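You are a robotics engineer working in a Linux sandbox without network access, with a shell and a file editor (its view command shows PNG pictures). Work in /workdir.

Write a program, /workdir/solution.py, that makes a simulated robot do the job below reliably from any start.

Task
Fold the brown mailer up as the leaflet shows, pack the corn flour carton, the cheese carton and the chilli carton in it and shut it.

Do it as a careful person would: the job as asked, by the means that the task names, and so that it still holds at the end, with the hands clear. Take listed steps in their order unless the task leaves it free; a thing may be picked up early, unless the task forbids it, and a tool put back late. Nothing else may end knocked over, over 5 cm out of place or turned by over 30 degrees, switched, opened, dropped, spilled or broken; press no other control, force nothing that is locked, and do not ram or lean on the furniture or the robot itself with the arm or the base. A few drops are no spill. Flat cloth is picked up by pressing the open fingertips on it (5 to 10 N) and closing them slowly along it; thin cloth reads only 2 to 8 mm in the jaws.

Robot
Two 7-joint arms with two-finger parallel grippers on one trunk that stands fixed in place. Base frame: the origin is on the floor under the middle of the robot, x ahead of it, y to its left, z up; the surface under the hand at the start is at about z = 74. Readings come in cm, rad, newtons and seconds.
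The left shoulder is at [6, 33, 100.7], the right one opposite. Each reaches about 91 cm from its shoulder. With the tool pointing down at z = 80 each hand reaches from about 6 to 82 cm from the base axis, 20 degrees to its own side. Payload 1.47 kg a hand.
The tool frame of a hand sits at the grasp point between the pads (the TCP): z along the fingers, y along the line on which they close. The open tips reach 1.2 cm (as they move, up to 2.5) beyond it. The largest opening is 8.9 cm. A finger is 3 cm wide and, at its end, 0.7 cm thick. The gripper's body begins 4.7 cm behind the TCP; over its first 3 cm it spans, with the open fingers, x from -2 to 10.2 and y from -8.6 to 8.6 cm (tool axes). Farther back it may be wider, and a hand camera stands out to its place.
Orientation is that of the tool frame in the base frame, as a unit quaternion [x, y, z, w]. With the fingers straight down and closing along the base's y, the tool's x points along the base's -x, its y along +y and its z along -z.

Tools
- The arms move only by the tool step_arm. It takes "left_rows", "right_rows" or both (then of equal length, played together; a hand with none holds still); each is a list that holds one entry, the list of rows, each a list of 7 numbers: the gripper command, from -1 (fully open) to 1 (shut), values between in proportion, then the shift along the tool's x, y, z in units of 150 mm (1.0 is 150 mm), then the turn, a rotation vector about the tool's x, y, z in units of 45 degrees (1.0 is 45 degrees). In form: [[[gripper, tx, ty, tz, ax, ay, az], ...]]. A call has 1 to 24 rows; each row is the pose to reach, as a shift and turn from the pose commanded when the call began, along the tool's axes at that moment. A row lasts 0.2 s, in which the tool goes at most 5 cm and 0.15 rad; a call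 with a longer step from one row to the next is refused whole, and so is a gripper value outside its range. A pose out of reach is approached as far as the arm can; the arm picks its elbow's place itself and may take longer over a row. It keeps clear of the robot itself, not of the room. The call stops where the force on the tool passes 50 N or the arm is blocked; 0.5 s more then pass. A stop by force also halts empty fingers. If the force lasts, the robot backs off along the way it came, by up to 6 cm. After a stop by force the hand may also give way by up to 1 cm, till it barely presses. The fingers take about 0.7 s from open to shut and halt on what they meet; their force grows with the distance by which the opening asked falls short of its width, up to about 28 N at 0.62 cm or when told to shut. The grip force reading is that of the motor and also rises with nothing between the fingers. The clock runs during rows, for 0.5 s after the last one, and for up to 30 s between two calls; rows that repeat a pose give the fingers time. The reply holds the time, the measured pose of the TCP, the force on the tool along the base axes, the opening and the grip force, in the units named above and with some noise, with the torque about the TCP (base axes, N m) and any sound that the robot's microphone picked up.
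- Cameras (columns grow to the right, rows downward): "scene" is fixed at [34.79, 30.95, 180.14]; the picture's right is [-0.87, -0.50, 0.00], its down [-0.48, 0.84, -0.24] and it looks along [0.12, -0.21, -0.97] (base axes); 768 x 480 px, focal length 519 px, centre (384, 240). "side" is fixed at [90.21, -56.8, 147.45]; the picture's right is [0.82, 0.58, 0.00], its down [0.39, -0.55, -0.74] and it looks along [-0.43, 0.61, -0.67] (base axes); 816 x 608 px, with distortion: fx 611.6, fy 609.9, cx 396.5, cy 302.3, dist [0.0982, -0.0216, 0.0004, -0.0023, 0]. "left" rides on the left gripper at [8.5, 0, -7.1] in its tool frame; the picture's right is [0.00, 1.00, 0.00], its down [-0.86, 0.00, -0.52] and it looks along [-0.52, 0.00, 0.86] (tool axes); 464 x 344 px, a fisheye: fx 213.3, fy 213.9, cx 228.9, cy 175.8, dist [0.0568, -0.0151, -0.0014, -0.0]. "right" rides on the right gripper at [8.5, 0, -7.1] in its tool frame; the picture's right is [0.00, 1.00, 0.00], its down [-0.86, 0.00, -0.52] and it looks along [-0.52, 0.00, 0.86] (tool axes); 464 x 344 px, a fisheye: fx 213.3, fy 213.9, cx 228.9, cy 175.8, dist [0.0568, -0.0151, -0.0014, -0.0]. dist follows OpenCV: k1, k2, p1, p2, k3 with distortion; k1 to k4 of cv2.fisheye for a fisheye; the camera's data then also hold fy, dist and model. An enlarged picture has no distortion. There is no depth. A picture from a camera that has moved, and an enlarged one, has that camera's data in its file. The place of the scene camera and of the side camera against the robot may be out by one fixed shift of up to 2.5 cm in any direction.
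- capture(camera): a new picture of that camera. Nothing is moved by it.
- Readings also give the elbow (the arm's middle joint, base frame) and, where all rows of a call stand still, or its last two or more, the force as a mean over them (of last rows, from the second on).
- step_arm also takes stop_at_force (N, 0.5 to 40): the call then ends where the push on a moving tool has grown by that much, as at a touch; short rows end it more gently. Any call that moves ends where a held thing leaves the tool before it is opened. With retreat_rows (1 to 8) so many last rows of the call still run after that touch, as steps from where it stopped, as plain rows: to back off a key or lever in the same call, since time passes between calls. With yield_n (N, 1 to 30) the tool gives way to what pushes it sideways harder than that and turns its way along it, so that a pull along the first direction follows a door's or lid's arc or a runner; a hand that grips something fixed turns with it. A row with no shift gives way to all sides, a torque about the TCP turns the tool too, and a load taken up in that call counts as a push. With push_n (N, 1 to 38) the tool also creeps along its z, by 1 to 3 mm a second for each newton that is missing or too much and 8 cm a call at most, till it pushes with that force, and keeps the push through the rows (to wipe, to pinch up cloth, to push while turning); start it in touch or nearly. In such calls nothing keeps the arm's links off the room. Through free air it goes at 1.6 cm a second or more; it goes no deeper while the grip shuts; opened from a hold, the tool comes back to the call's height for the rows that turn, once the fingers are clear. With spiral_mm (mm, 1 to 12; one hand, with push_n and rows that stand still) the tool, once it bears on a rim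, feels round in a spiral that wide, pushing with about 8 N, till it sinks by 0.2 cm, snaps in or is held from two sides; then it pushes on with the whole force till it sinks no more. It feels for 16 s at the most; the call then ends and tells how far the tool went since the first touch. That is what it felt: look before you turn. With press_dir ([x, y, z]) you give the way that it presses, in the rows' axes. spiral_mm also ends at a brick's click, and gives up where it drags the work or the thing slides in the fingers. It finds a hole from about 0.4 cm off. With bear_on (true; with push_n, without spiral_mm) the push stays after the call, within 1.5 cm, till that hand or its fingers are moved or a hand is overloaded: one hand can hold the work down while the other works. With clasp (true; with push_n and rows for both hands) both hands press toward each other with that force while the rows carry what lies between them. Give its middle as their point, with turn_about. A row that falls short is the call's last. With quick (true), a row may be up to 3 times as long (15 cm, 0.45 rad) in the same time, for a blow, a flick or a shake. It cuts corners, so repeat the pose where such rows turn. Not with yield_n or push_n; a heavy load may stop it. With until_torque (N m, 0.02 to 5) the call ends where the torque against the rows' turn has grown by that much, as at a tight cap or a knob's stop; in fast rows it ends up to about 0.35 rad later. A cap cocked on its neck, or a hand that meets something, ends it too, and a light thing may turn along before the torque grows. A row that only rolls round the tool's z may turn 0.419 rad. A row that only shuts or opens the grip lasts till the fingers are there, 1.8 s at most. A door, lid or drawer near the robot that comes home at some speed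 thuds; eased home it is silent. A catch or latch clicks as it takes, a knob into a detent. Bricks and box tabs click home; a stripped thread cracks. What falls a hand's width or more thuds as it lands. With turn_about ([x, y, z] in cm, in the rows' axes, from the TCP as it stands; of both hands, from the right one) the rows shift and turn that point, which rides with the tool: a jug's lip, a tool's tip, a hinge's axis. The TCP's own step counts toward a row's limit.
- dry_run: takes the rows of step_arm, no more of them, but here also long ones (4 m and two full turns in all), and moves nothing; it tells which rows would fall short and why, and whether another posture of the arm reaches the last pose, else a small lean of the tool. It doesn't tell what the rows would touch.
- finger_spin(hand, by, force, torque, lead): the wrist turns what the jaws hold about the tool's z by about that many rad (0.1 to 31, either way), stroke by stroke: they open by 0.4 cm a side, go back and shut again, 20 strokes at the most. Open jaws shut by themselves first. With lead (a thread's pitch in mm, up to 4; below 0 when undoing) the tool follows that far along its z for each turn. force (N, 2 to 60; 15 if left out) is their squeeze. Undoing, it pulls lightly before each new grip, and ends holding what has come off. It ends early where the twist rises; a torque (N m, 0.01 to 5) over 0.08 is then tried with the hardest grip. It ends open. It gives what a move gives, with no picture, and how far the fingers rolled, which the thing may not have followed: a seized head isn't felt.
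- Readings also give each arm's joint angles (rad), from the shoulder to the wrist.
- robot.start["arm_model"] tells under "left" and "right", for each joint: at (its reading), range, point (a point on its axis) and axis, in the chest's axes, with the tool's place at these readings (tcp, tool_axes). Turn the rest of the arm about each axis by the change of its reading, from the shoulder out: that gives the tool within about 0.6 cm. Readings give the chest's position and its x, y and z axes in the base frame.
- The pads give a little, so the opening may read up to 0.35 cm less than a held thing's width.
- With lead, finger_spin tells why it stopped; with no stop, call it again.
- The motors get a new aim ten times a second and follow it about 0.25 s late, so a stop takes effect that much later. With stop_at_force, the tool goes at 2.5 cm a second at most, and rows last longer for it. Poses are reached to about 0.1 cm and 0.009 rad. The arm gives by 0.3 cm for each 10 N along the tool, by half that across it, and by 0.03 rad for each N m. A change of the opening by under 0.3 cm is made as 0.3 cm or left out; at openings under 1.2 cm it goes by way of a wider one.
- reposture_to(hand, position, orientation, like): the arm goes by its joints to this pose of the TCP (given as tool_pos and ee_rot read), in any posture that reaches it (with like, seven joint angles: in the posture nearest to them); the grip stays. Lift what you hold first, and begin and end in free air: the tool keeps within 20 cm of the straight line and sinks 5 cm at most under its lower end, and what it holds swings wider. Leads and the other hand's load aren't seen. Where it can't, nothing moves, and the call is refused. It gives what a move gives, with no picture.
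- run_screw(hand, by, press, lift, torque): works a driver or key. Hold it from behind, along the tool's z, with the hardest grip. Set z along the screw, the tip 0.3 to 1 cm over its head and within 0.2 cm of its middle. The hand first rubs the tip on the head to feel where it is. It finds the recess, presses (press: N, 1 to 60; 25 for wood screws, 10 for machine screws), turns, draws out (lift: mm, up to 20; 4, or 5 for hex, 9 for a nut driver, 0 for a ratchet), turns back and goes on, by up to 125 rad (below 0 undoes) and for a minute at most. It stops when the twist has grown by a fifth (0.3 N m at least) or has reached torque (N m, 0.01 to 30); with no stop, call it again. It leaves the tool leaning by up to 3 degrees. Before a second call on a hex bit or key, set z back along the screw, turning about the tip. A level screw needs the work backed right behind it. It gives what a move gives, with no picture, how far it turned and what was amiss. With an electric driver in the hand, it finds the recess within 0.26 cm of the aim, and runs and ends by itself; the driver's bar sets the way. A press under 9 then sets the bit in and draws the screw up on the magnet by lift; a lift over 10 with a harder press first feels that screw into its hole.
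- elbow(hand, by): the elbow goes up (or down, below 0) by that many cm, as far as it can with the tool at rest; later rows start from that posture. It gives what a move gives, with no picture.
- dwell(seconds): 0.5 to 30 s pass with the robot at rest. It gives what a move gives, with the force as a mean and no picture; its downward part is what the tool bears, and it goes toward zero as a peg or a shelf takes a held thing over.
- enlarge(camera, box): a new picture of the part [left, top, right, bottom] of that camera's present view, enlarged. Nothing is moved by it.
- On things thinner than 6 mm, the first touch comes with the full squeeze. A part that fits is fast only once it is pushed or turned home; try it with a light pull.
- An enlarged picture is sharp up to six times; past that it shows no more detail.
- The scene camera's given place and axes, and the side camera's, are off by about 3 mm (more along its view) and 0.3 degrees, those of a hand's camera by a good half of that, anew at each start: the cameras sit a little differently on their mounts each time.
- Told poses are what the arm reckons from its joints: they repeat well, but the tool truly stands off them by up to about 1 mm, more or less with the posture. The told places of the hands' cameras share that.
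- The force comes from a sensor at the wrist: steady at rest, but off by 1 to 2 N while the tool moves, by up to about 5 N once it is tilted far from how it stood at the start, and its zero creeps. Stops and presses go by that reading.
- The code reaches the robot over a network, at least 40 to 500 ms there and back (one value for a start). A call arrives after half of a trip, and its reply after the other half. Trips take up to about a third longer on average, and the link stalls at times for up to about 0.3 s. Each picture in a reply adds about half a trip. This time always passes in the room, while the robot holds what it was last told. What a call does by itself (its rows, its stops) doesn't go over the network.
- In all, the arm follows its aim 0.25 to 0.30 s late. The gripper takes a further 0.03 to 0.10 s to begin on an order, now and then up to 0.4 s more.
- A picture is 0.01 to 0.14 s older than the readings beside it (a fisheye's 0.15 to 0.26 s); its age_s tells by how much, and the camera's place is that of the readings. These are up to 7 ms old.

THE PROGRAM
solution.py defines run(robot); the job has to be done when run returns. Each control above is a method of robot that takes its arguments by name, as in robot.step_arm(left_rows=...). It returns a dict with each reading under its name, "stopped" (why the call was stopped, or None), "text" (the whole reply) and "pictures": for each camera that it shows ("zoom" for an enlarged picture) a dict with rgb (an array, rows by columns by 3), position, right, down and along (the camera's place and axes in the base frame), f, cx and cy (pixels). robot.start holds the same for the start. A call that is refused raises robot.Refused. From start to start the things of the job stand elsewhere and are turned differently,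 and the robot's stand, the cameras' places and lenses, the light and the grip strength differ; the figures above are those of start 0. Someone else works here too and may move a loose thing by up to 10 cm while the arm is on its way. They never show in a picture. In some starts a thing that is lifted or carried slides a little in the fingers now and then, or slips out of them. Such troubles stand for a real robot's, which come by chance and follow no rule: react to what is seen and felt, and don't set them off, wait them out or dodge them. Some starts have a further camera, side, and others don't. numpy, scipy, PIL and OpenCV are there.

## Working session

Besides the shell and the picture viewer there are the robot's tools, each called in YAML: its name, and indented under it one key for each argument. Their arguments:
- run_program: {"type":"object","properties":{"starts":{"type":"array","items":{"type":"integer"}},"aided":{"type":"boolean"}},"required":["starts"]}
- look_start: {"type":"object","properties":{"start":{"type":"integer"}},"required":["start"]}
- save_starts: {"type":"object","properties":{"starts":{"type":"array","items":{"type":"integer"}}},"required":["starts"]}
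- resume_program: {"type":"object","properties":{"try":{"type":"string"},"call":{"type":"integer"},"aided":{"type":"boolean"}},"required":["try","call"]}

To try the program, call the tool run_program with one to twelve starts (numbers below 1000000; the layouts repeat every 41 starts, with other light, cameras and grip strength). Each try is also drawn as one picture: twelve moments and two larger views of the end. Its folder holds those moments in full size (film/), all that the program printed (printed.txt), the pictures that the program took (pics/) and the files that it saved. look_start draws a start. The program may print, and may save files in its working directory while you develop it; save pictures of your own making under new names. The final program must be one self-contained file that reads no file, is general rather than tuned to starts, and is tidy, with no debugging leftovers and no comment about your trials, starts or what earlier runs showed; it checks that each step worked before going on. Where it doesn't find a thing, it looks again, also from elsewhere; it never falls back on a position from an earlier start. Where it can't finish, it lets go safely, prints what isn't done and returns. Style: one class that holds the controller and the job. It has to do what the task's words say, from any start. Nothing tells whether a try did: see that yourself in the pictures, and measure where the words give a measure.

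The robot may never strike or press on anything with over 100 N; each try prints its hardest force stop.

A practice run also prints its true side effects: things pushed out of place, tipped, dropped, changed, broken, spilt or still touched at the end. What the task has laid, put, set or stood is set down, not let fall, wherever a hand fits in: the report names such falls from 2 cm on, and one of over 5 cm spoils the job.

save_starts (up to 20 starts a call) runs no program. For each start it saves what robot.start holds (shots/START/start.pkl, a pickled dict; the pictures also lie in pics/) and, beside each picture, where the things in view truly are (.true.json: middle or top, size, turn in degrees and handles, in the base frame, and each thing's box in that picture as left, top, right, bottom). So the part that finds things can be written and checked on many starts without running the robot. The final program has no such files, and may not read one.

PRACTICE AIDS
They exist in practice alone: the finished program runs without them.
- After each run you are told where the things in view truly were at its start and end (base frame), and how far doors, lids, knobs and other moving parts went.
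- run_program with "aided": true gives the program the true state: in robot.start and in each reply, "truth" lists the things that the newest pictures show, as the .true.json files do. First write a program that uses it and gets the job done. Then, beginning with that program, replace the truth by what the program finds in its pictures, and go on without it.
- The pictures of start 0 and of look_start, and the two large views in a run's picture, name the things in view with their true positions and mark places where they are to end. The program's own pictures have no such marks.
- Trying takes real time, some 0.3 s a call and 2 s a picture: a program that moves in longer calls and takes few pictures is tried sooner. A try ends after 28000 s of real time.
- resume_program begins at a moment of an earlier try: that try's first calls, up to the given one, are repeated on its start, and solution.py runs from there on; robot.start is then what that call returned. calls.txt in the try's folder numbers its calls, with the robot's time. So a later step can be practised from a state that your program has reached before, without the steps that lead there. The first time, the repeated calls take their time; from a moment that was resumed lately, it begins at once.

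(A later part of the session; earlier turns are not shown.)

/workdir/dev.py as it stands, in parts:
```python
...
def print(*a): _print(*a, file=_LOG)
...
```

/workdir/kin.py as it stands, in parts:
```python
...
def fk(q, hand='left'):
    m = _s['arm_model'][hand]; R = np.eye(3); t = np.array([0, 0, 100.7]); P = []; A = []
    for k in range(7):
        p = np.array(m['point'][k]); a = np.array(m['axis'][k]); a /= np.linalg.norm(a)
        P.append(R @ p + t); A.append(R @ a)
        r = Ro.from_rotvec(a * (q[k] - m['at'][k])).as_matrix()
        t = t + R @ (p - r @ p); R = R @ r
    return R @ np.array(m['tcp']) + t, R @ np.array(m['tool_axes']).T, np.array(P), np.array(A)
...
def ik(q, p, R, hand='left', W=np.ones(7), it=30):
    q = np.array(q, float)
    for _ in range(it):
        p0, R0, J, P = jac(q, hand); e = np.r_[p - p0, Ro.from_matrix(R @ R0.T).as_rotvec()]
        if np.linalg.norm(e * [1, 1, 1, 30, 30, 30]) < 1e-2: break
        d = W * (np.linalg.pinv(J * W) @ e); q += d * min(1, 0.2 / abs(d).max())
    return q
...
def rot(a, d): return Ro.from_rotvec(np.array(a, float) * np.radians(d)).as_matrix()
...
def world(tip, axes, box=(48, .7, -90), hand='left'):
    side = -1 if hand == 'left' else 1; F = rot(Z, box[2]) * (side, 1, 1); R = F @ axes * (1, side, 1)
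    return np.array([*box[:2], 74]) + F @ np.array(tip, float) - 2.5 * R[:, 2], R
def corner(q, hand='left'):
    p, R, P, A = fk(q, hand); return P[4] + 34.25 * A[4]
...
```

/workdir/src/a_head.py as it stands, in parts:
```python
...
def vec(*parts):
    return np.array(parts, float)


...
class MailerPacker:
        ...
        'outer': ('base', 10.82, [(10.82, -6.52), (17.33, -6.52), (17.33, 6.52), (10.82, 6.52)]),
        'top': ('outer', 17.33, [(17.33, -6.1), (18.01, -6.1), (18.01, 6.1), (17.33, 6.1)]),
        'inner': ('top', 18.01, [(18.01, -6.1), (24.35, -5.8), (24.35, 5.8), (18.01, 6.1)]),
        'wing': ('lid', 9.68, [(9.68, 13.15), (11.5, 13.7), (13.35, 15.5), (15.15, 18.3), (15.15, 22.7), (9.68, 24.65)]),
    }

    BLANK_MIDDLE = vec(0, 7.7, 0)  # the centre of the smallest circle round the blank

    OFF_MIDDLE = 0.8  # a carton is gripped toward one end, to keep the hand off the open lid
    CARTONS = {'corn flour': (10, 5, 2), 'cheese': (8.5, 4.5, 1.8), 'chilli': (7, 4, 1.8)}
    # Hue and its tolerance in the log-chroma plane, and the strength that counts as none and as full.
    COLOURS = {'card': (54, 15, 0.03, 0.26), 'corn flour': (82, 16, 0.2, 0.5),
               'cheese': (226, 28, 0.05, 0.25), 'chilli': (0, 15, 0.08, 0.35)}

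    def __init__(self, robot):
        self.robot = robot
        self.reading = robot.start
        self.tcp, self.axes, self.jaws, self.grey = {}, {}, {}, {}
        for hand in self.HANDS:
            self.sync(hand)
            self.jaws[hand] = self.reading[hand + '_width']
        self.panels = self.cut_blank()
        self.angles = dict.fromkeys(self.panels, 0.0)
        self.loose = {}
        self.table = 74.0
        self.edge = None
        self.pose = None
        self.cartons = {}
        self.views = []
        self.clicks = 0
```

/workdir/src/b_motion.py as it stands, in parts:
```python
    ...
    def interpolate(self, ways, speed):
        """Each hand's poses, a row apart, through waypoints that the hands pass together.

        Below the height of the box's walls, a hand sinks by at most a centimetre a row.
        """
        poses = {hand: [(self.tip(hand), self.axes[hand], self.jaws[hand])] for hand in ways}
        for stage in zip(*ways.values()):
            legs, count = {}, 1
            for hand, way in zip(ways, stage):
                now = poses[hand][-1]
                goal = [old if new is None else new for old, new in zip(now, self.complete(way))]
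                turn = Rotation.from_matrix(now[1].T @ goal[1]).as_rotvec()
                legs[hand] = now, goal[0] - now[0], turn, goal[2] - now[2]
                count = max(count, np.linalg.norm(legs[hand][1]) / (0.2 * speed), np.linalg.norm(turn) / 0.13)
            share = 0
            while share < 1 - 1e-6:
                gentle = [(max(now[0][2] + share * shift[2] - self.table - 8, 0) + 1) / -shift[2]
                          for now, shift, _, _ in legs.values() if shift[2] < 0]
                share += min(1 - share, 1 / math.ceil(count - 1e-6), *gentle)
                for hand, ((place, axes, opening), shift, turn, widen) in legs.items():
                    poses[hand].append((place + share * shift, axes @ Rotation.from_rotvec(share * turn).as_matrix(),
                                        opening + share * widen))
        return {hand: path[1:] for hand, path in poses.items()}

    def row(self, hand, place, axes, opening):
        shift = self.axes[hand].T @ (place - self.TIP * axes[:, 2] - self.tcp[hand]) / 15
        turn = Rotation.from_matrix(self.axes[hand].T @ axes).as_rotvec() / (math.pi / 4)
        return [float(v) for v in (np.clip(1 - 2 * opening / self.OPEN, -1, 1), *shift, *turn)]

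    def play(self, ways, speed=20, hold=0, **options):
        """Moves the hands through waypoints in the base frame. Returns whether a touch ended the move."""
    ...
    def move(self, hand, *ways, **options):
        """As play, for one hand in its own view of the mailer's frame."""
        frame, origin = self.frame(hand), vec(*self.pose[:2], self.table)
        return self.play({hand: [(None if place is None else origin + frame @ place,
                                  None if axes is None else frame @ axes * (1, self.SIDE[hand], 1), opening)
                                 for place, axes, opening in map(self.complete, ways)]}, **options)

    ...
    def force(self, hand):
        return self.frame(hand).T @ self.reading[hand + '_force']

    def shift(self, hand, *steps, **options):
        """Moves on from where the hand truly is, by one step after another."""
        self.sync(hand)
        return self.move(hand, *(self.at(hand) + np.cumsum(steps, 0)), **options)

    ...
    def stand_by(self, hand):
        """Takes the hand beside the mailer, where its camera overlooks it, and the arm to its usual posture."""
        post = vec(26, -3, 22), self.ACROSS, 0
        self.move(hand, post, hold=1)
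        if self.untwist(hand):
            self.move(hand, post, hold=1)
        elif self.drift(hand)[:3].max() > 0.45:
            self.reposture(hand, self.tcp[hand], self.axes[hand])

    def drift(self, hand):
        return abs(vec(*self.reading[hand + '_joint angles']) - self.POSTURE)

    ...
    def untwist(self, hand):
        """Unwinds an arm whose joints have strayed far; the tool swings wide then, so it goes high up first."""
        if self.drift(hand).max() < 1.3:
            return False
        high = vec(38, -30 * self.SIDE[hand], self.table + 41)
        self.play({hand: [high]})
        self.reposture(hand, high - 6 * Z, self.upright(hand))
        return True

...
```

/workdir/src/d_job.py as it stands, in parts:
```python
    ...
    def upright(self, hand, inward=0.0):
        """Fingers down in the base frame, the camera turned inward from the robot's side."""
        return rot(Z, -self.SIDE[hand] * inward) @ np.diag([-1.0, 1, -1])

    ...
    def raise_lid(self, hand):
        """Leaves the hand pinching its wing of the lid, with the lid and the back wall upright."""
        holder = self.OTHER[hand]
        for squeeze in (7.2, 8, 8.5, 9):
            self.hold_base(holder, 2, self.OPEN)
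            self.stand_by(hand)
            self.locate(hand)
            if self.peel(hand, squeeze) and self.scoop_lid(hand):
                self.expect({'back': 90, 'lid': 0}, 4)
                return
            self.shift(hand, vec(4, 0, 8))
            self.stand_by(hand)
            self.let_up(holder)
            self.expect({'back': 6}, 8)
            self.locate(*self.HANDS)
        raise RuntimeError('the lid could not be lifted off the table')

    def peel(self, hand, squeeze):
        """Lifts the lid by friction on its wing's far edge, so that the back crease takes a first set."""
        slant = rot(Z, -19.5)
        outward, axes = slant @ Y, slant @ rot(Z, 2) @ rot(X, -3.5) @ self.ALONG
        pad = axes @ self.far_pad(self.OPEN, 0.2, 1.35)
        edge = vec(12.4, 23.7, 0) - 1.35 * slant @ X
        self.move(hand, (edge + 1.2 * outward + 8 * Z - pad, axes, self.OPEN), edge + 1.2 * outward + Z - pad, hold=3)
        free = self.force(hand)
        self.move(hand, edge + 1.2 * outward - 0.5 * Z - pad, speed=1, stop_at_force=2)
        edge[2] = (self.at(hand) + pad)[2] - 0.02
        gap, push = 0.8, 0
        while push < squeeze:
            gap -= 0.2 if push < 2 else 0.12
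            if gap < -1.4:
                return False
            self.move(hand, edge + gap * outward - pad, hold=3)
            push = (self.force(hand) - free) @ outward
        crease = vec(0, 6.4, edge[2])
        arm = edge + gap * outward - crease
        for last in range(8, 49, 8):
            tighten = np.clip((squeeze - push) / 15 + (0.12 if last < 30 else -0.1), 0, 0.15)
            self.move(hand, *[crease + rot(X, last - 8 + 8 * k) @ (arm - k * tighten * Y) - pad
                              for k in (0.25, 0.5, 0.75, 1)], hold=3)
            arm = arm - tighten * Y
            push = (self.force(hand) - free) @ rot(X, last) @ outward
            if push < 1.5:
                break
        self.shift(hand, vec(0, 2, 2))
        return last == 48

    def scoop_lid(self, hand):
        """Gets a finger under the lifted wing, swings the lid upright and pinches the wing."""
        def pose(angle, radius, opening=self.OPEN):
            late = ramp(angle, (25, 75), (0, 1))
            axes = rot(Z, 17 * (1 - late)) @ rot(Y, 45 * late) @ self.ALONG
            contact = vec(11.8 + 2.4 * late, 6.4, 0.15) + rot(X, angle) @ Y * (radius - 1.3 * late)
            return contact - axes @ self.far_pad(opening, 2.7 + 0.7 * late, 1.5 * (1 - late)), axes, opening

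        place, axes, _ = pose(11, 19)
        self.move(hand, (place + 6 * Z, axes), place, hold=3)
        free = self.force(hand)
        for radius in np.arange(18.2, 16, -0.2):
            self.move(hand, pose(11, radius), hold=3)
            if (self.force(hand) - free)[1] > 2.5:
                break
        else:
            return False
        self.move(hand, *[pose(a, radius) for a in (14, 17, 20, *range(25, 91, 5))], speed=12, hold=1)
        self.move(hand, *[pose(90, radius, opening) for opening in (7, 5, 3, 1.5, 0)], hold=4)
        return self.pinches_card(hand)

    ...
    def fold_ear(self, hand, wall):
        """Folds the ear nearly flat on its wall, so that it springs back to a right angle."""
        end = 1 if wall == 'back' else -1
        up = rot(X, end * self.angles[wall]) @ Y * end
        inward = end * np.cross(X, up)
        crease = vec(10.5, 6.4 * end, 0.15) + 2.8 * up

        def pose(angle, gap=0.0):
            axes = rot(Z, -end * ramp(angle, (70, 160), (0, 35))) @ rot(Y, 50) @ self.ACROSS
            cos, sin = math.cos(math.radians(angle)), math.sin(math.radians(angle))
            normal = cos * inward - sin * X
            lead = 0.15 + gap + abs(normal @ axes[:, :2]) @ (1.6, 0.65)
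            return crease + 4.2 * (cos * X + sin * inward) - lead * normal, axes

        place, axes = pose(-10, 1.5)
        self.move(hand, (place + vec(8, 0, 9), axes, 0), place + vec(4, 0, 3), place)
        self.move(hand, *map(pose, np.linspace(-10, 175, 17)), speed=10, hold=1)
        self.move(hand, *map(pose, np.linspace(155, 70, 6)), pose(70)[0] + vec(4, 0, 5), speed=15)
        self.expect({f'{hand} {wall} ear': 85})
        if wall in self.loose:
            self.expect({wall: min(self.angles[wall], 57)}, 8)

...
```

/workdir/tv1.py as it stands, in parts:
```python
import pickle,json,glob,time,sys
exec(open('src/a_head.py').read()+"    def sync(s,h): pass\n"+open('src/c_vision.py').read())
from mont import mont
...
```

```bash
cd /workdir && sed -n '/#12[3-9] /,/#20[5] /p' runs/055_start3/full.txt | grep -E "\| .*l[0-9]+\[|REPOS" | sed -E "s/F\[[^]]*\]//g; s/ +/ /g" | cut -c1-170
```

```text
 #123 let_up:670 l:[26. -3. 22.] w0.0 | l46[ 1.3 -0.5 -0.9 2.3 -0.4 1.2 -2.5]
 #125 fold_ear:831 l:[ 14.1 -10.9 1.8] w0.0 | l61[ 1.8 -1.1 -2.1 2.8 -0.9 0.2 -2.6]
 #126 fold_ear:832 l:[ 6.4 -5.4 3.3] w0.0 | l56[ 2.2 -1.5 -1.8 2.1 -0.8 1. -2.9]
 #127 fold_ear:833 l:[17. -3.7 8.8] w0.0 ['ELBOW 65'] | l65[ 1.6 -1.3 -1.7 2.6 -0.9 0.6 -2.5]
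 #128 fold_ears:848 l:[26. -3. 22.] w0.0 | l53[ 1.6 -0.8 -1.1 2.2 -0.6 1.4 -2.3]
 #130 fold_ear:831 l:[14.1 11.1 0.1] w0.0 | l60[ 2.1 -1.5 -1.9 2. -0.8 0.6 -2.7]
 #131 fold_ear:832 l:[6.4 6.8 3.3] w0.0 | l36[ 2.8 -0.7 -2.5 2.5 -0.4 -0.6 -2. ]
 #132 fold_ear:833 l:[17. 5.2 9.5] w0.0 ['ELBOW 64'] | l64[ 1.8 -1.4 -1.7 2.3 -0.8 0.7 -2.6]
 #133 fold_ears:848 l:[26. -3. 22.] w0.0 | l54[ 1.6 -0.8 -1.1 2.2 -0.7 1.4 -2.3]
 #135 right_back_wall:860 l:[11.2 15.4 5.8] w0.0 | l53[ 2.4 -1.1 -2. 1.9 -0.2 0.6 -1.5]
 #136 right_back_wall:861 l:[11.2 6.3 10.1] w0.0 r:[ 5.8 -7.2 2.9] w0.32 | l54[ 2.1 -1. -1.8 2.3 -0.1 0.5 -1.4]
 #137 right_back_wall:862 l:[21.2 11.5 15.1] w0.0 | l59[ 1.9 -1. -1.8 2. -0.1 0.8 -1.5]
 #138 right_back_wall:863 l:[26. -3. 22.] w0.0 | l54[ 1.6 -0.8 -1.1 2.2 -0.7 1.4 -2.3]
 #139 raise_side:907 l:[28. -0. 1.5] w0.0 ['ELBOW 67'] | l67[ 1.6 -1.3 -1.9 2.4 -0.7 0.7 -2.3]
 #141 raise_side:909 l:[22.3 0. 1.5] w0.0 ['ELBOW 65'] | l65[ 1.7 -1.2 -1.9 2.4 -0.8 0.6 -2.1]
 #143 raise_side:911 l:[10. 0. 11.2] w0.0 | l60[ 1.9 -1.2 -1.7 2.4 -0.9 0.6 -2.3]
 #144 raise_side:912 l:[27. 0. 14.] w0.0 ['ELBOW 66'] | l66[ 1.5 -1.2 -1.5 2.4 -0.6 0.9 -2.1]
 #145 raise_side:913 l:[26. -3. 22.] w0.0 | l54[ 1.7 -0.8 -1.1 2.2 -0.7 1.4 -2.2]
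 #151 pinch_front:874 l:[ 6. -7.5 2.9] w7.0 | l17[ 1.6 0.2 -0.7 2.5 1.5 0.1 -2.1]
 #152 pinch_front:875 l:[ 6. -7.1 2.9] w0.28 | l17[ 1.6 0.2 -0.7 2.5 1.5 0.2 -2.1]
 #155 raise_side:908 l:[ 6.4 -7. 3.6] w0.28 | l19[ 1.6 0.2 -0.7 2.5 1.8 0.2 -2.5]
 #157 raise_side:910 l:[ 5.9 -7. 2.9] w0.28 | l17[ 1.6 0.2 -0.7 2.5 1.5 0.1 -2.1]
 #165 let_go_front:884 l:[ 5.8 -7. 2.9] w3.99 r:[8.6 0. 7.2] w5.98 | l17[ 1.6 0.2 -0.7 2.5 1.5 0.1 -2.1]
 #166 let_go_front:885 l:[ 8.9 -7.2 11.9] w3.99 r:[8.6 0. 7.2] w5.98 | l34[ 1.2 -0.3 -0.6 2.7 -0. 0.2 -0.9]
 #167 clamp_ears:942 l:[10.7 0. 6.8] w8.89 r:[8.6 0. 7.2] w5.98 | l20[ 1.1 0.2 -0.6 2.2 0.2 0.7 -1.1]
 #168 clamp_ears:943 l:[10.5 0.2 5.5] w9.06 | l19[ 1.1 0.3 -0.5 2.2 0.2 0.7 -1.1]
 #170 clamp_ears:944 l:[10.3 0.4 4.9] w5.81 ['HELD-LEFT'] | l19[ 1.1 0.3 -0.5 2.2 0.2 0.7 -1.1]
 #181 first_side:971 l:[10.1 0.2 13.9] w5.56 ['HELD-LEFT'] | l25[ 1.1 0.1 -0.5 2.1 0.1 0.9 -1. ]
 #182 first_side:972 l:[26. -3. 22.] w0.0 | l42[ 1.1 -0.4 -0.7 2.3 -0.3 1.2 -2.6]
 #187 start_roll:935 l:[21.3 0. 5.3] w0.0 | l55[ 1.8 -0.8 -1.8 2.5 0.1 0.5 -2.7]
 #188 start_roll:936 l:[11.4 0. 11.2] w0.0 | l56[ 1.9 -0.9 -1.7 2.5 -0.4 0.4 -2.7]
 #189 start_roll:937 l:[ 8.6 -0. 7.2] w5.95 | l53[ 2.1 -0.9 -1.8 2.4 -0.4 0.3 -2.7]
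 #190 lock_side:949 l:[ 9.5 -0. 1.2] w2.87 | l33[ 2.8 -0.5 -2.3 2.2 -0.5 0.6 -2.2]
 #191 lock_side:951 l:[9.9 0.3 1.9] w2.59 | l29[ 3. -0.4 -2.4 2.4 -1.3 0.4 -1.4]
 #192 lock_side:952 l:[10.5 0.3 1.9] w0.94 | l30[ 2.9 -0.4 -2.3 2.4 -1.4 0.5 -1.4]
 #193 lock_side:953 l:[10.5 0.3 1.9] w0.94 ['heard: click, click'] | l30[ 2.9 -0.4 -2.3 2.4 -1.4 0.5 -1.4]
 #194 lock_side:954 l:[10.4 0.1 1.2] w1.12 | l30[ 2.9 -0.4 -2.3 2.4 -1.4 0.5 -1.4]
 #195 lock_side:955 l:[10.4 0.1 1.2] w2.52 | l30[ 2.9 -0.4 -2.3 2.4 -1.4 0.5 -1.4]
 #196 lock_side:958 l:[10.6 -2. 9.1] w2.55 | l25[ 2.6 0.1 -1.9 2.5 -0.6 0.3 -2. ]
 #197 lock_side:959 l:[26. -3. 22.] w0.0 | l26[ 2.7 0.4 -2.5 2.3 0.2 1.2 -3.1]
 #198 untwist:217 l:[31.1 -6.9 35.7] w0.0 ['left hand out of reach, approached as far as the arm can: row 5 (row 5: joint 1, 7 at its ', 'SHORT left 5.9cm 1deg j[ 3.1 0.5
 #199 REPOSTURE left [ 3.1 0.5 -3. 2. 0.1 1.6 -3.1] -> [ 1.1 -0.8 -0.7 2.2 -0.4 1.6 -2.6]
 #200 lock_side:959 l:[26. -3. 22.] w0.0 | l45[ 1.3 -0.5 -0.9 2.3 -0.4 1.2 -2.5]
 #205 pick:498 l:[36.4 13.1 14.6] w8.01 | l23[ 0.8 0.4 -0.9 1.9 0.4 1.1 -3.1]
```

```bash
cd /workdir && cat > k3.py <<'E'
from kin import *
np.set_printoptions(precision=1, suppress=True)
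def go(q, ways, box=(45.5,-3,-90), W=np.ones(7)):
    q=np.array(q,float); out=[]
    for tip,axes in ways:
        p1,R1=world(tip,axes,box); p0,R0,_,_=fk(q); rv=Ro.from_matrix(R0.T@R1).as_rotvec(); m=0
        t0=p0+2.5*R0[:,2]; t1=p1+2.5*R1[:,2]
        for k in np.linspace(0,1,30)[1:]:
            R=R0@Ro.from_rotvec(k*rv).as_matrix(); q=ik(q,t0+k*(t1-t0)-2.5*R[:,2],R,W=W); m=max(m,corner(q)[1])
        out.append(f'{corner(q)[1]:.0f}/{m:.0f}{q}')
    print(*out); return q
if __name__=='__main__':
    A=rot(Y,45)@rot(Z,-35)@ACROSS; S=((26,-3,22),ACROSS)
    for q in ([1.6,-.8,-1.1,2.2,-.7,1.4,-2.3],[1.3,-.5,-.9,2.3,-.4,1.2,-2.5],[1.1,-.4,-.7,2.3,-.3,1.2,-2.6]):
        go(q,[S,((28,-2,14),A),((28,0,1.5),A),((22.3,0,1.5),A),((10,0,11.2),rot(Y,45)@ACROSS),((27,0,14),A),S])
E
python3 k3.py
```

```text
55/55[ 1.6 -0.8 -1.   2.3 -0.7  1.4 -2.3] 67/67[ 1.3 -1.2 -1.5  2.5 -0.5  1.  -2.2] 67/67[ 1.5 -1.3 -1.9  2.4 -0.7  0.7 -2.3] 65/67[ 1.7 -1.3 -1.9  2.4 -0.8  0.6 -2.2] 60/65[ 1.9 -1.2 -1.7  2.4 -0.9  0.6 -2.3] 67/67[ 1.4 -1.3 -1.5  2.4 -0.6  0.9 -2.2] 55/66[ 1.6 -0.8 -1.1  2.3 -0.7  1.4 -2.3]
47/47[ 1.3 -0.5 -0.9  2.3 -0.4  1.2 -2.5] 59/59[ 1.3 -0.8 -1.5  2.5 -0.   0.8 -2.6] 61/61[ 1.7 -0.9 -2.   2.4 -0.2  0.6 -2.7] 59/61[ 1.8 -0.9 -2.   2.5 -0.1  0.4 -2.6] 54/59[ 1.9 -0.9 -1.7  2.5 -0.3  0.4 -2.8] 60/60[ 1.4 -0.8 -1.5  2.4 -0.1  0.8 -2.5] 48/59[ 1.3 -0.6 -0.9  2.3 -0.4  1.3 -2.5]
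43/43[ 1.1 -0.4 -0.7  2.3 -0.3  1.2 -2.6] 53/53[ 1.3 -0.6 -1.4  2.5  0.3  0.9 -2.8] 57/57[ 1.8 -0.7 -2.   2.4  0.2  0.6 -3. ] 55/56[ 1.9 -0.8 -2.   2.5  0.2  0.4 -2.9] 50/54[ 2.  -0.7 -1.7  2.5  0.1  0.4 -3.1] 54/54[ 1.4 -0.6 -1.5  2.4  0.2  0.8 -2.8] 44/53[ 1.1 -0.5 -0.8  2.3 -0.3  1.2 -2.6]
```

```bash
cd /workdir && cat > k4.py <<'E'
from k3 import *
import math
def ramp(a,p,v): return float(np.interp(a,p,v))
def ear(wall, wa, exit_tilt):
    end = 1 if wall == 'back' else -1
    up = rot(X, end * wa) @ Y * end; inward = end * np.cross(X, up); crease = np.array([10.5, 6.4 * end, 0.15]) + 2.8 * up
    def pose(angle, gap=0.0):
        axes = rot(Z, -end * ramp(angle, (70, 160), (0, 35))) @ rot(Y, 50) @ ACROSS
        cos, sin = math.cos(math.radians(angle)), math.sin(math.radians(angle)); normal = cos * inward - sin * X
        lead = 0.15 + gap + abs(normal @ axes[:, :2]) @ (1.6, 0.65)
        return crease + 4.2 * (cos * X + sin * inward) - lead * normal, axes
    p,a=pose(-10,1.5); S=((26,-3,22),ACROSS)
    return [S,(p+[8,0,9],rot(Y,exit_tilt)@ACROSS),(p+[4,0,3],a),(p,a),pose(70),pose(175),pose(70),(pose(70)[0]+[4,0,5],rot(Y,exit_tilt)@ACROSS),S]
for box in ((45,-3,-90),(51,-3,-90),(45,-1,-93)):
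 for w in ('front','back'):
  for t in (50,30):
    print(box,w,t,end=' ')
    import io,contextlib,re
    f=io.StringIO()
    with contextlib.redirect_stdout(f): go([1.3,-.5,-.9,2.3,-.4,1.2,-2.5],ear(w,70 if w=='front' else 55,t),box)
    print(re.sub(r'\[[^]]*\]','',f.getvalue()).strip())
E
python3 k4.py
```

```text
(45, -3, -90) front 50 47/47 64/64 62/64 59/62 59/59 54/59 59/59 62/62 48/61
(45, -3, -90) front 30 47/47 57/57 62/62 59/62 59/59 54/59 59/59 52/58 48/52
(45, -3, -90) back 50 47/47 60/60 58/60 56/58 57/57 41/56 57/57 59/59 47/59
(45, -3, -90) back 30 47/47 51/51 58/58 56/58 56/56 42/56 56/56 49/56 47/48
(51, -3, -90) front 50 41/46 62/62 61/62 58/61 57/58 51/57 57/57 59/59 42/59
(51, -3, -90) front 30 41/46 54/54 61/61 58/61 57/58 51/57 57/57 49/57 43/49
(51, -3, -90) back 50 41/46 57/57 55/56 53/55 54/54 43/54 54/54 56/56 41/55
(51, -3, -90) back 30 41/46 49/49 56/56 53/56 54/54 42/54 54/54 47/54 41/47
(45, -1, -93) front 50 48/48 64/64 64/64 62/64 61/62 55/61 61/61 63/63 49/63
(45, -1, -93) front 30 48/48 58/58 64/64 62/64 61/62 55/61 61/61 54/60 49/54
(45, -1, -93) back 50 48/48 60/60 59/60 57/59 58/58 45/58 58/58 60/60 47/59
(45, -1, -93) back 30 48/48 52/52 59/59 57/59 58/58 45/57 58/58 50/57 48/50
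```

```bash
cd /workdir && cp -r src bak/src055 && python3 - <<'E'
import re
def sub(path, old, new):
    s=open(path).read(); assert s.count(old)==1, (path, old, s.count(old)); open(path,'w').write(s.replace(old,new))
A,B,D='src/a_head.py','src/b_motion.py','src/d_job.py'
sub(A,"    OFF_MIDDLE = 0.8  # a carton is gripped toward one end, to keep the hand off the open lid\n",
"    # A carton is gripped toward one end and with the hand leaning, which keeps the hand off the open lid.\n    OFF_MIDDLE = 0.8\n    LEAN = 8\n")
sub(A,"        self.cartons = {}\n","        self.cartons = {}\n        self.picked_at = None\n")
sub(B,"""        Below the height of the box's walls, a hand sinks by at most a centimetre a row.
""","""        Below the height of the box's walls, a hand sinks by at most a centimetre a row. A half turn
        leads the camera round the inner side, as the wrist cannot pass the outer one.
""")
sub(B,"""                legs[hand] = now,""","""                midway = now[1] @ Rotation.from_rotvec(turn / 2).as_matrix()
                if abs(turn[2]) > 2.4 and midway[1, 0] * self.SIDE[hand] < 0:
                    turn *= 1 - 2 * math.pi / np.linalg.norm(turn)
                legs[hand] = now,""")
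sub(B,"self.drift(hand)[:3].max() > 0.45","self.drift(hand)[:3].max() > 0.27")
sub(B,"        self.play({hand: [high]})\n","        self.play({hand: [(high, self.upright(hand, 30 * (self.reading[hand + '_joint angles'][6] < 0)))]})\n")
# peel
s=open(D).read()
a=s.index("        for last in range(8, 49, 8):"); b=s.index("    def scoop_lid")
s=s[:a]+"""        self.move(hand, *[crease + rot(X, a) @ (arm - ramp(a, (0, 12), (0, 0.15)) * Y) - pad for a in range(2, 49, 2)], hold=3)
        push = (self.force(hand) - free) @ rot(X, 48) @ outward
        self.shift(hand, vec(0, 2, 2))
        return push > 1.5

"""+s[b:]
open(D,'w').write(s)
sub(D,"for squeeze in (7.2, 8, 8.5, 9):","for squeeze in (6.4, 6.4, 7.2, 7.2, 8):")
# ears
sub(D,"""        place, axes = pose(-10, 1.5)
        self.move(hand, (place + vec(8, 0, 9), axes, 0), place + vec(4, 0, 3), place)
""","""        (place, axes), steep = pose(-10, 1.5), rot(Y, 30) @ self.ACROSS
        self.move(hand, (place + vec(8, 0, 9), steep, 0), (place + vec(4, 0, 3), axes), place)
""")
sub(D,"pose(70)[0] + vec(4, 0, 5), speed=15)","(pose(70)[0] + vec(4, 0, 5), steep), speed=15)")
E
grep -n "def pick" -A36 src/d_job.py | head -5; sed -n '/#19[6-9] /p' runs/055_start3/full.txt | cut -c1-400
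```

```text
76:    def pick(self, name):
77-        """Grips the carton across its width, a little off its middle. Returns the hand."""
78-        width = self.CARTONS[name][1]
79-        for _ in range(5):
80-            before = self.cartons[name]
   #196 lock_side:958 l:[10.6 -2.   9.1] F[ 0.3 -1.   1. ] w2.55  | l25[ 2.6  0.1 -1.9  2.5 -0.6  0.3 -2. ]
   #197 lock_side:959 l:[26. -3. 22.] F[ 0.3 -0.9  0.8] w0.0  | l26[ 2.7  0.4 -2.5  2.3  0.2  1.2 -3.1]
   #198 untwist:217 l:[31.1 -6.9 35.7] F[ 0.3 -0.9  0.9] w0.0 ['left hand out of reach, approached as far as the arm can: row 5 (row 5: joint 1, 7 at its ', 'SHORT left 5.9cm 1deg j[ 3.1  0.5 -3.   2.   0.1  1.6 -3.1]'] | l31[ 3.1  0.5 -3.   2.   0.1  1.6 -3.1]
   #199 REPOSTURE left [ 3.1  0.5 -3.   2.   0.1  1.6 -3.1] -> [ 1.1 -0.8 -0.7  2.2 -0.4  1.6 -2.6]
```

```bash
cd /workdir && cat > k5.py <<'E'
from k3 import *
import math
def ramp(a,p,v): return float(np.interp(a,p,v))
def shortening(o): return 5.46 - 5.48 * math.sqrt(1 - ((o / 2 - 4.45) / 5.48 + 0.64) ** 2)
def roll_pose(outer, inner):
    ray=lambda a: rot(-Y, a) @ X
    knee = np.array([10.82, 0, 0.15]) + 6.51 * ray(outer) + 0.68 * ray(outer + inner / 2)
    contact = knee + ramp(inner, (90, 150), (4.4, 5.8)) * ray(outer + inner) + 0.15 * ray(outer + inner - 90)
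    tilt = rot(Y, ramp(inner, (0, 60, 90, 135, 180), (45, 45, 36, 14, 0))); across = tilt @ X
    contact = contact + across * 0.65 * np.clip(-4 * ray(outer + inner + 90) @ across, 0, 1)
    opening = np.clip((10.97 - contact[0]) / across[0], 0, min(ramp(inner, (0, 60), (0, 7)), 8.5))
    axes = tilt @ rot(Z, ramp(outer, (35, 83), (-35, 0))) @ ACROSS
    return contact + across * opening / 2 - tilt @ Z * shortening(opening), axes
S=((26,-3,22),ACROSS); T=rot(X,24)@ACROSS
for box in ((45,-3,-90),(51,-3,-90)):
  for q in ([1.1,-.4,-.7,2.3,-.3,1.2,-2.6],[1.3,-.5,-.9,2.3,-.4,1.2,-2.5],[1.4,-.65,-1,2.3,-.5,1.3,-2.45]):
    go(q,[S,((27,-1,14),roll_pose(0,0)[1]),roll_pose(30,0),roll_pose(90,0),roll_pose(90,60),roll_pose(90,160),((10.4,.3,1.2),T),((10.4,-2,10),T),S],box)
E
python3 k5.py | sed -E 's/ +/ /g'; grep -h "lock_side:95[589]" runs/055_start{1,12,13}/full.txt | grep " l:" | sed -E "s/F\[[^]]*\]//g; s/ +/ /g" | cut -c1-150
```

```text
43/43[ 1.1 -0.5 -0.7 2.3 -0.3 1.2 -2.6] 52/52[ 1.3 -0.6 -1.4 2.5 0.3 0.8 -2.8] 52/52[ 1.8 -0.6 -1.8 2.5 0.3 0.5 -2.9] 50/52[ 1.9 -0.7 -1.6 2.5 0.2 0.4 -3.1] 48/50[ 2.1 -0.7 -1.8 2.5 0.2 0.3 -3.2] 29/47[ 3.1 -0.4 -2.5 2.3 -0.2 0.5 -2.4] 24/28[ 3.6 -0.3 -3. 2.4 -1.2 0.3 -1.4] 27/27[ 3.6 0.1 -2.9 2.6 -0.7 0.4 -1.9] 35/35[ 3.6 0.3 -3.3 2.3 -0.1 1.2 -2.8]
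47/47[ 1.3 -0.5 -0.9 2.3 -0.4 1.2 -2.5] 59/59[ 1.3 -0.8 -1.5 2.5 -0. 0.8 -2.6] 58/59[ 1.7 -0.8 -1.8 2.5 -0.1 0.5 -2.6] 55/58[ 1.9 -0.9 -1.6 2.5 -0.2 0.4 -2.8] 52/55[ 2.1 -0.9 -1.8 2.5 -0.2 0.3 -2.8] 32/51[ 2.9 -0.4 -2.3 2.3 -0.4 0.5 -2.3] 26/31[ 3.3 -0.3 -2.8 2.4 -1.3 0.3 -1.4] 26/26[ 3.3 0.1 -2.6 2.6 -0.6 0.4 -1.9] 33/33[ 3.4 0.3 -3.1 2.3 0. 1.1 -2.9]
50/51[ 1.4 -0.6 -0.9 2.3 -0.5 1.3 -2.4] 62/62[ 1.4 -1. -1.5 2.5 -0.2 0.8 -2.4] 61/62[ 1.7 -1. -1.8 2.5 -0.3 0.5 -2.4] 57/61[ 1.9 -1. -1.7 2.5 -0.5 0.4 -2.6] 54/57[ 2.1 -1. -1.8 2.5 -0.5 0.3 -2.6] 35/54[ 2.7 -0.5 -2.2 2.3 -0.6 0.6 -2.2] 27/34[ 3.1 -0.3 -2.5 2.4 -1.4 0.4 -1.4] 25/27[ 3.1 0.1 -2.4 2.6 -0.5 0.4 -2. ] 31/31[ 3.2 0.3 -2.9 2.3 0.1 1.2 -2.9]
37/42[ 1.1 -0.2 -0.8 2.1 -0.2 1.2 -2.8] 28/37[ 0.9 0.3 -1.1 2.2 1. 1.3 -3.3] 22/28[ 0.8 0.5 -0.9 2.2 1.3 1.3 -3.5] 22/22[ 1. 0.3 -0.9 2.2 1.3 1.1 -3.8] 18/22[ 1. 0.5 -0.8 2.2 1.4 1.1 -3.9] 8/18[ 1.4 0.7 -1. 2. 0.9 0.8 -3.3] 5/8[ 1.7 0.7 -1. 2.3 1.1 0.3 -3.3] 9/9[ 2.1 0.6 -1.4 2.4 0.8 0.5 -3.1] 18/18[ 2. 0.4 -2. 2.1 0.4 1.2 -3.3]
41/46[ 1.4 -0.3 -1.1 2.1 -0.3 1.2 -2.7] 54/54[ 1.6 -0.6 -1.7 2.3 0.2 0.8 -2.7] 54/54[ 2. -0.8 -2. 2.3 0.2 0.6 -2.7] 51/54[ 2.1 -0.8 -1.8 2.3 -0. 0.5 -3. ] 49/51[ 2.2 -0.9 -1.9 2.3 -0. 0.4 -3. ] 31/49[ 3. -0.5 -2.5 2.1 -0.4 0.6 -2.4] 24/30[ 3.5 -0.4 -3. 2.3 -1.1 0.3 -1.6] 26/26[ 3.4 -0.1 -2.8 2.4 -0.7 0.4 -2. ] 31/31[ 3.2 0.1 -3. 2.1 0. 1.1 -2.9]
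46/51[ 1.6 -0.5 -1.2 2.1 -0.5 1.2 -2.5] 60/60[ 1.6 -0.9 -1.6 2.3 -0.1 0.8 -2.5] 59/60[ 1.9 -0.9 -1.9 2.3 -0.2 0.6 -2.5] 55/59[ 2. -1. -1.8 2.3 -0.4 0.5 -2.7] 53/55[ 2.2 -1. -1.9 2.3 -0.4 0.4 -2.7] 35/52[ 2.8 -0.6 -2.3 2.1 -0.6 0.7 -2.3] 28/34[ 3.2 -0.4 -2.7 2.3 -1.3 0.4 -1.5] 27/28[ 3. -0.1 -2.5 2.4 -0.7 0.4 -1.9] 30/30[ 2.9 0.2 -2.7 2.1 0.1 1.1 -3. ]
 #210 lock_side:955 l:[10.5 0. 2.4] w6.12 r:[10.1 0.2 1.2] w2.44 | r44[ 2.2 -0.6 -1.8 2.5 -1.6 0.7 -1.5]
 #211 lock_side:958 l:[10.5 0. 2.4] w6.08 r:[10.5 -2. 9.1] w2.44 | r46[ 1.8 -0.6 -1.3 2.6 -1.4 0.8 -1.7]
 #212 lock_side:959 l:[10.5 0. 2.4] w6.08 r:[26. -3. 22.] w0.0 | r59[ 1.5 -0.9 -1. 2.3 -0.8 1.5 -2.4]
 #230 lock_side:955 l:[10.2 0.2 1.2] w2.48 | l30[ 2.9 -0.4 -2.3 2.4 -1.4 0.5 -1.4]
 #231 lock_side:958 l:[10.6 -2. 9. ] w2.48 | l23[ 2.7 0.2 -2. 2.6 -0.4 0.3 -2.1]
 #232 lock_side:959 l:[26. -3. 22.] w0.0 | l27[ 2.8 0.4 -2.6 2.3 0.2 1.2 -3.1]
 #235 lock_side:959 l:[26. -3. 22.] w0.0 | l47[ 1.2 -0.5 -0.8 2.3 -0.4 1.2 -2.5]
 #184 lock_side:955 l:[10.4 0.4 4.9] w5.79 r:[10.3 0.2 1.2] w2.43 | r47[ 2.2 -0.8 -1.8 2.5 -1.7 0.8 -1.5]
 #185 lock_side:958 l:[10.4 0.4 4.9] w5.79 r:[10.5 -2. 8.9] w2.43 | r48[ 2. -0.7 -1.4 2.6 -1.4 0.9 -1.6]
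 #186 lock_side:959 l:[10.4 0.4 4.9] w5.79 r:[26. -3. 22.] w0.0 | r60[ 1.6 -1. -1.1 2.2 -0.8 1.5 -2.3]
 #203 lock_side:955 l:[10.4 0.3 1.2] w2.49 | l31[ 2.9 -0.4 -2.3 2.4 -1.4 0.5 -1.4]
 #204 lock_side:958 l:[10.6 -2. 8.9] w2.49 | l28[ 2.3 -0.1 -1.7 2.5 -0.9 0.4 -1.8]
 #205 lock_side:959 l:[26. -3. 22.] w0.0 | l52[ 1.6 -0.7 -1.1 2.2 -0.6 1.4 -2.3]
 #261 lock_side:955 l:[10.6 0.1 4.7] w5.8 r:[10.2 0.1 1.2] w2.52 | r46[ 2.2 -0.8 -1.8 2.5 -1.6 0.9 -1.4]
 #262 lock_side:958 l:[10.6 0.1 4.7] w5.76 r:[10.5 -2.1 9.1] w2.52 | r48[ 1.9 -0.7 -1.3 2.6 -1.4 0.9 -1.5]
 #263 lock_side:959 l:[10.6 0.1 4.7] w5.76 r:[26. -3. 22.] w0.0 | r61[ 1.5 -1.1 -1. 2.3 -0.8 1.6 -2.2]
 #281 lock_side:955 l:[10.6 0.2 1.2] w2.52 | l34[ 2.7 -0.5 -2.2 2.4 -1.4 0.5 -1.5]
 #282 lock_side:958 l:[10.5 -2. 9. ] w2.52 | l31[ 2.1 -0.1 -1.5 2.5 -1. 0.4 -1.8]
 #283 lock_side:959 l:[26. -3. 22.] w0.0 | l53[ 1.6 -0.7 -1.1 2.2 -0.6 1.4 -2.4]
```

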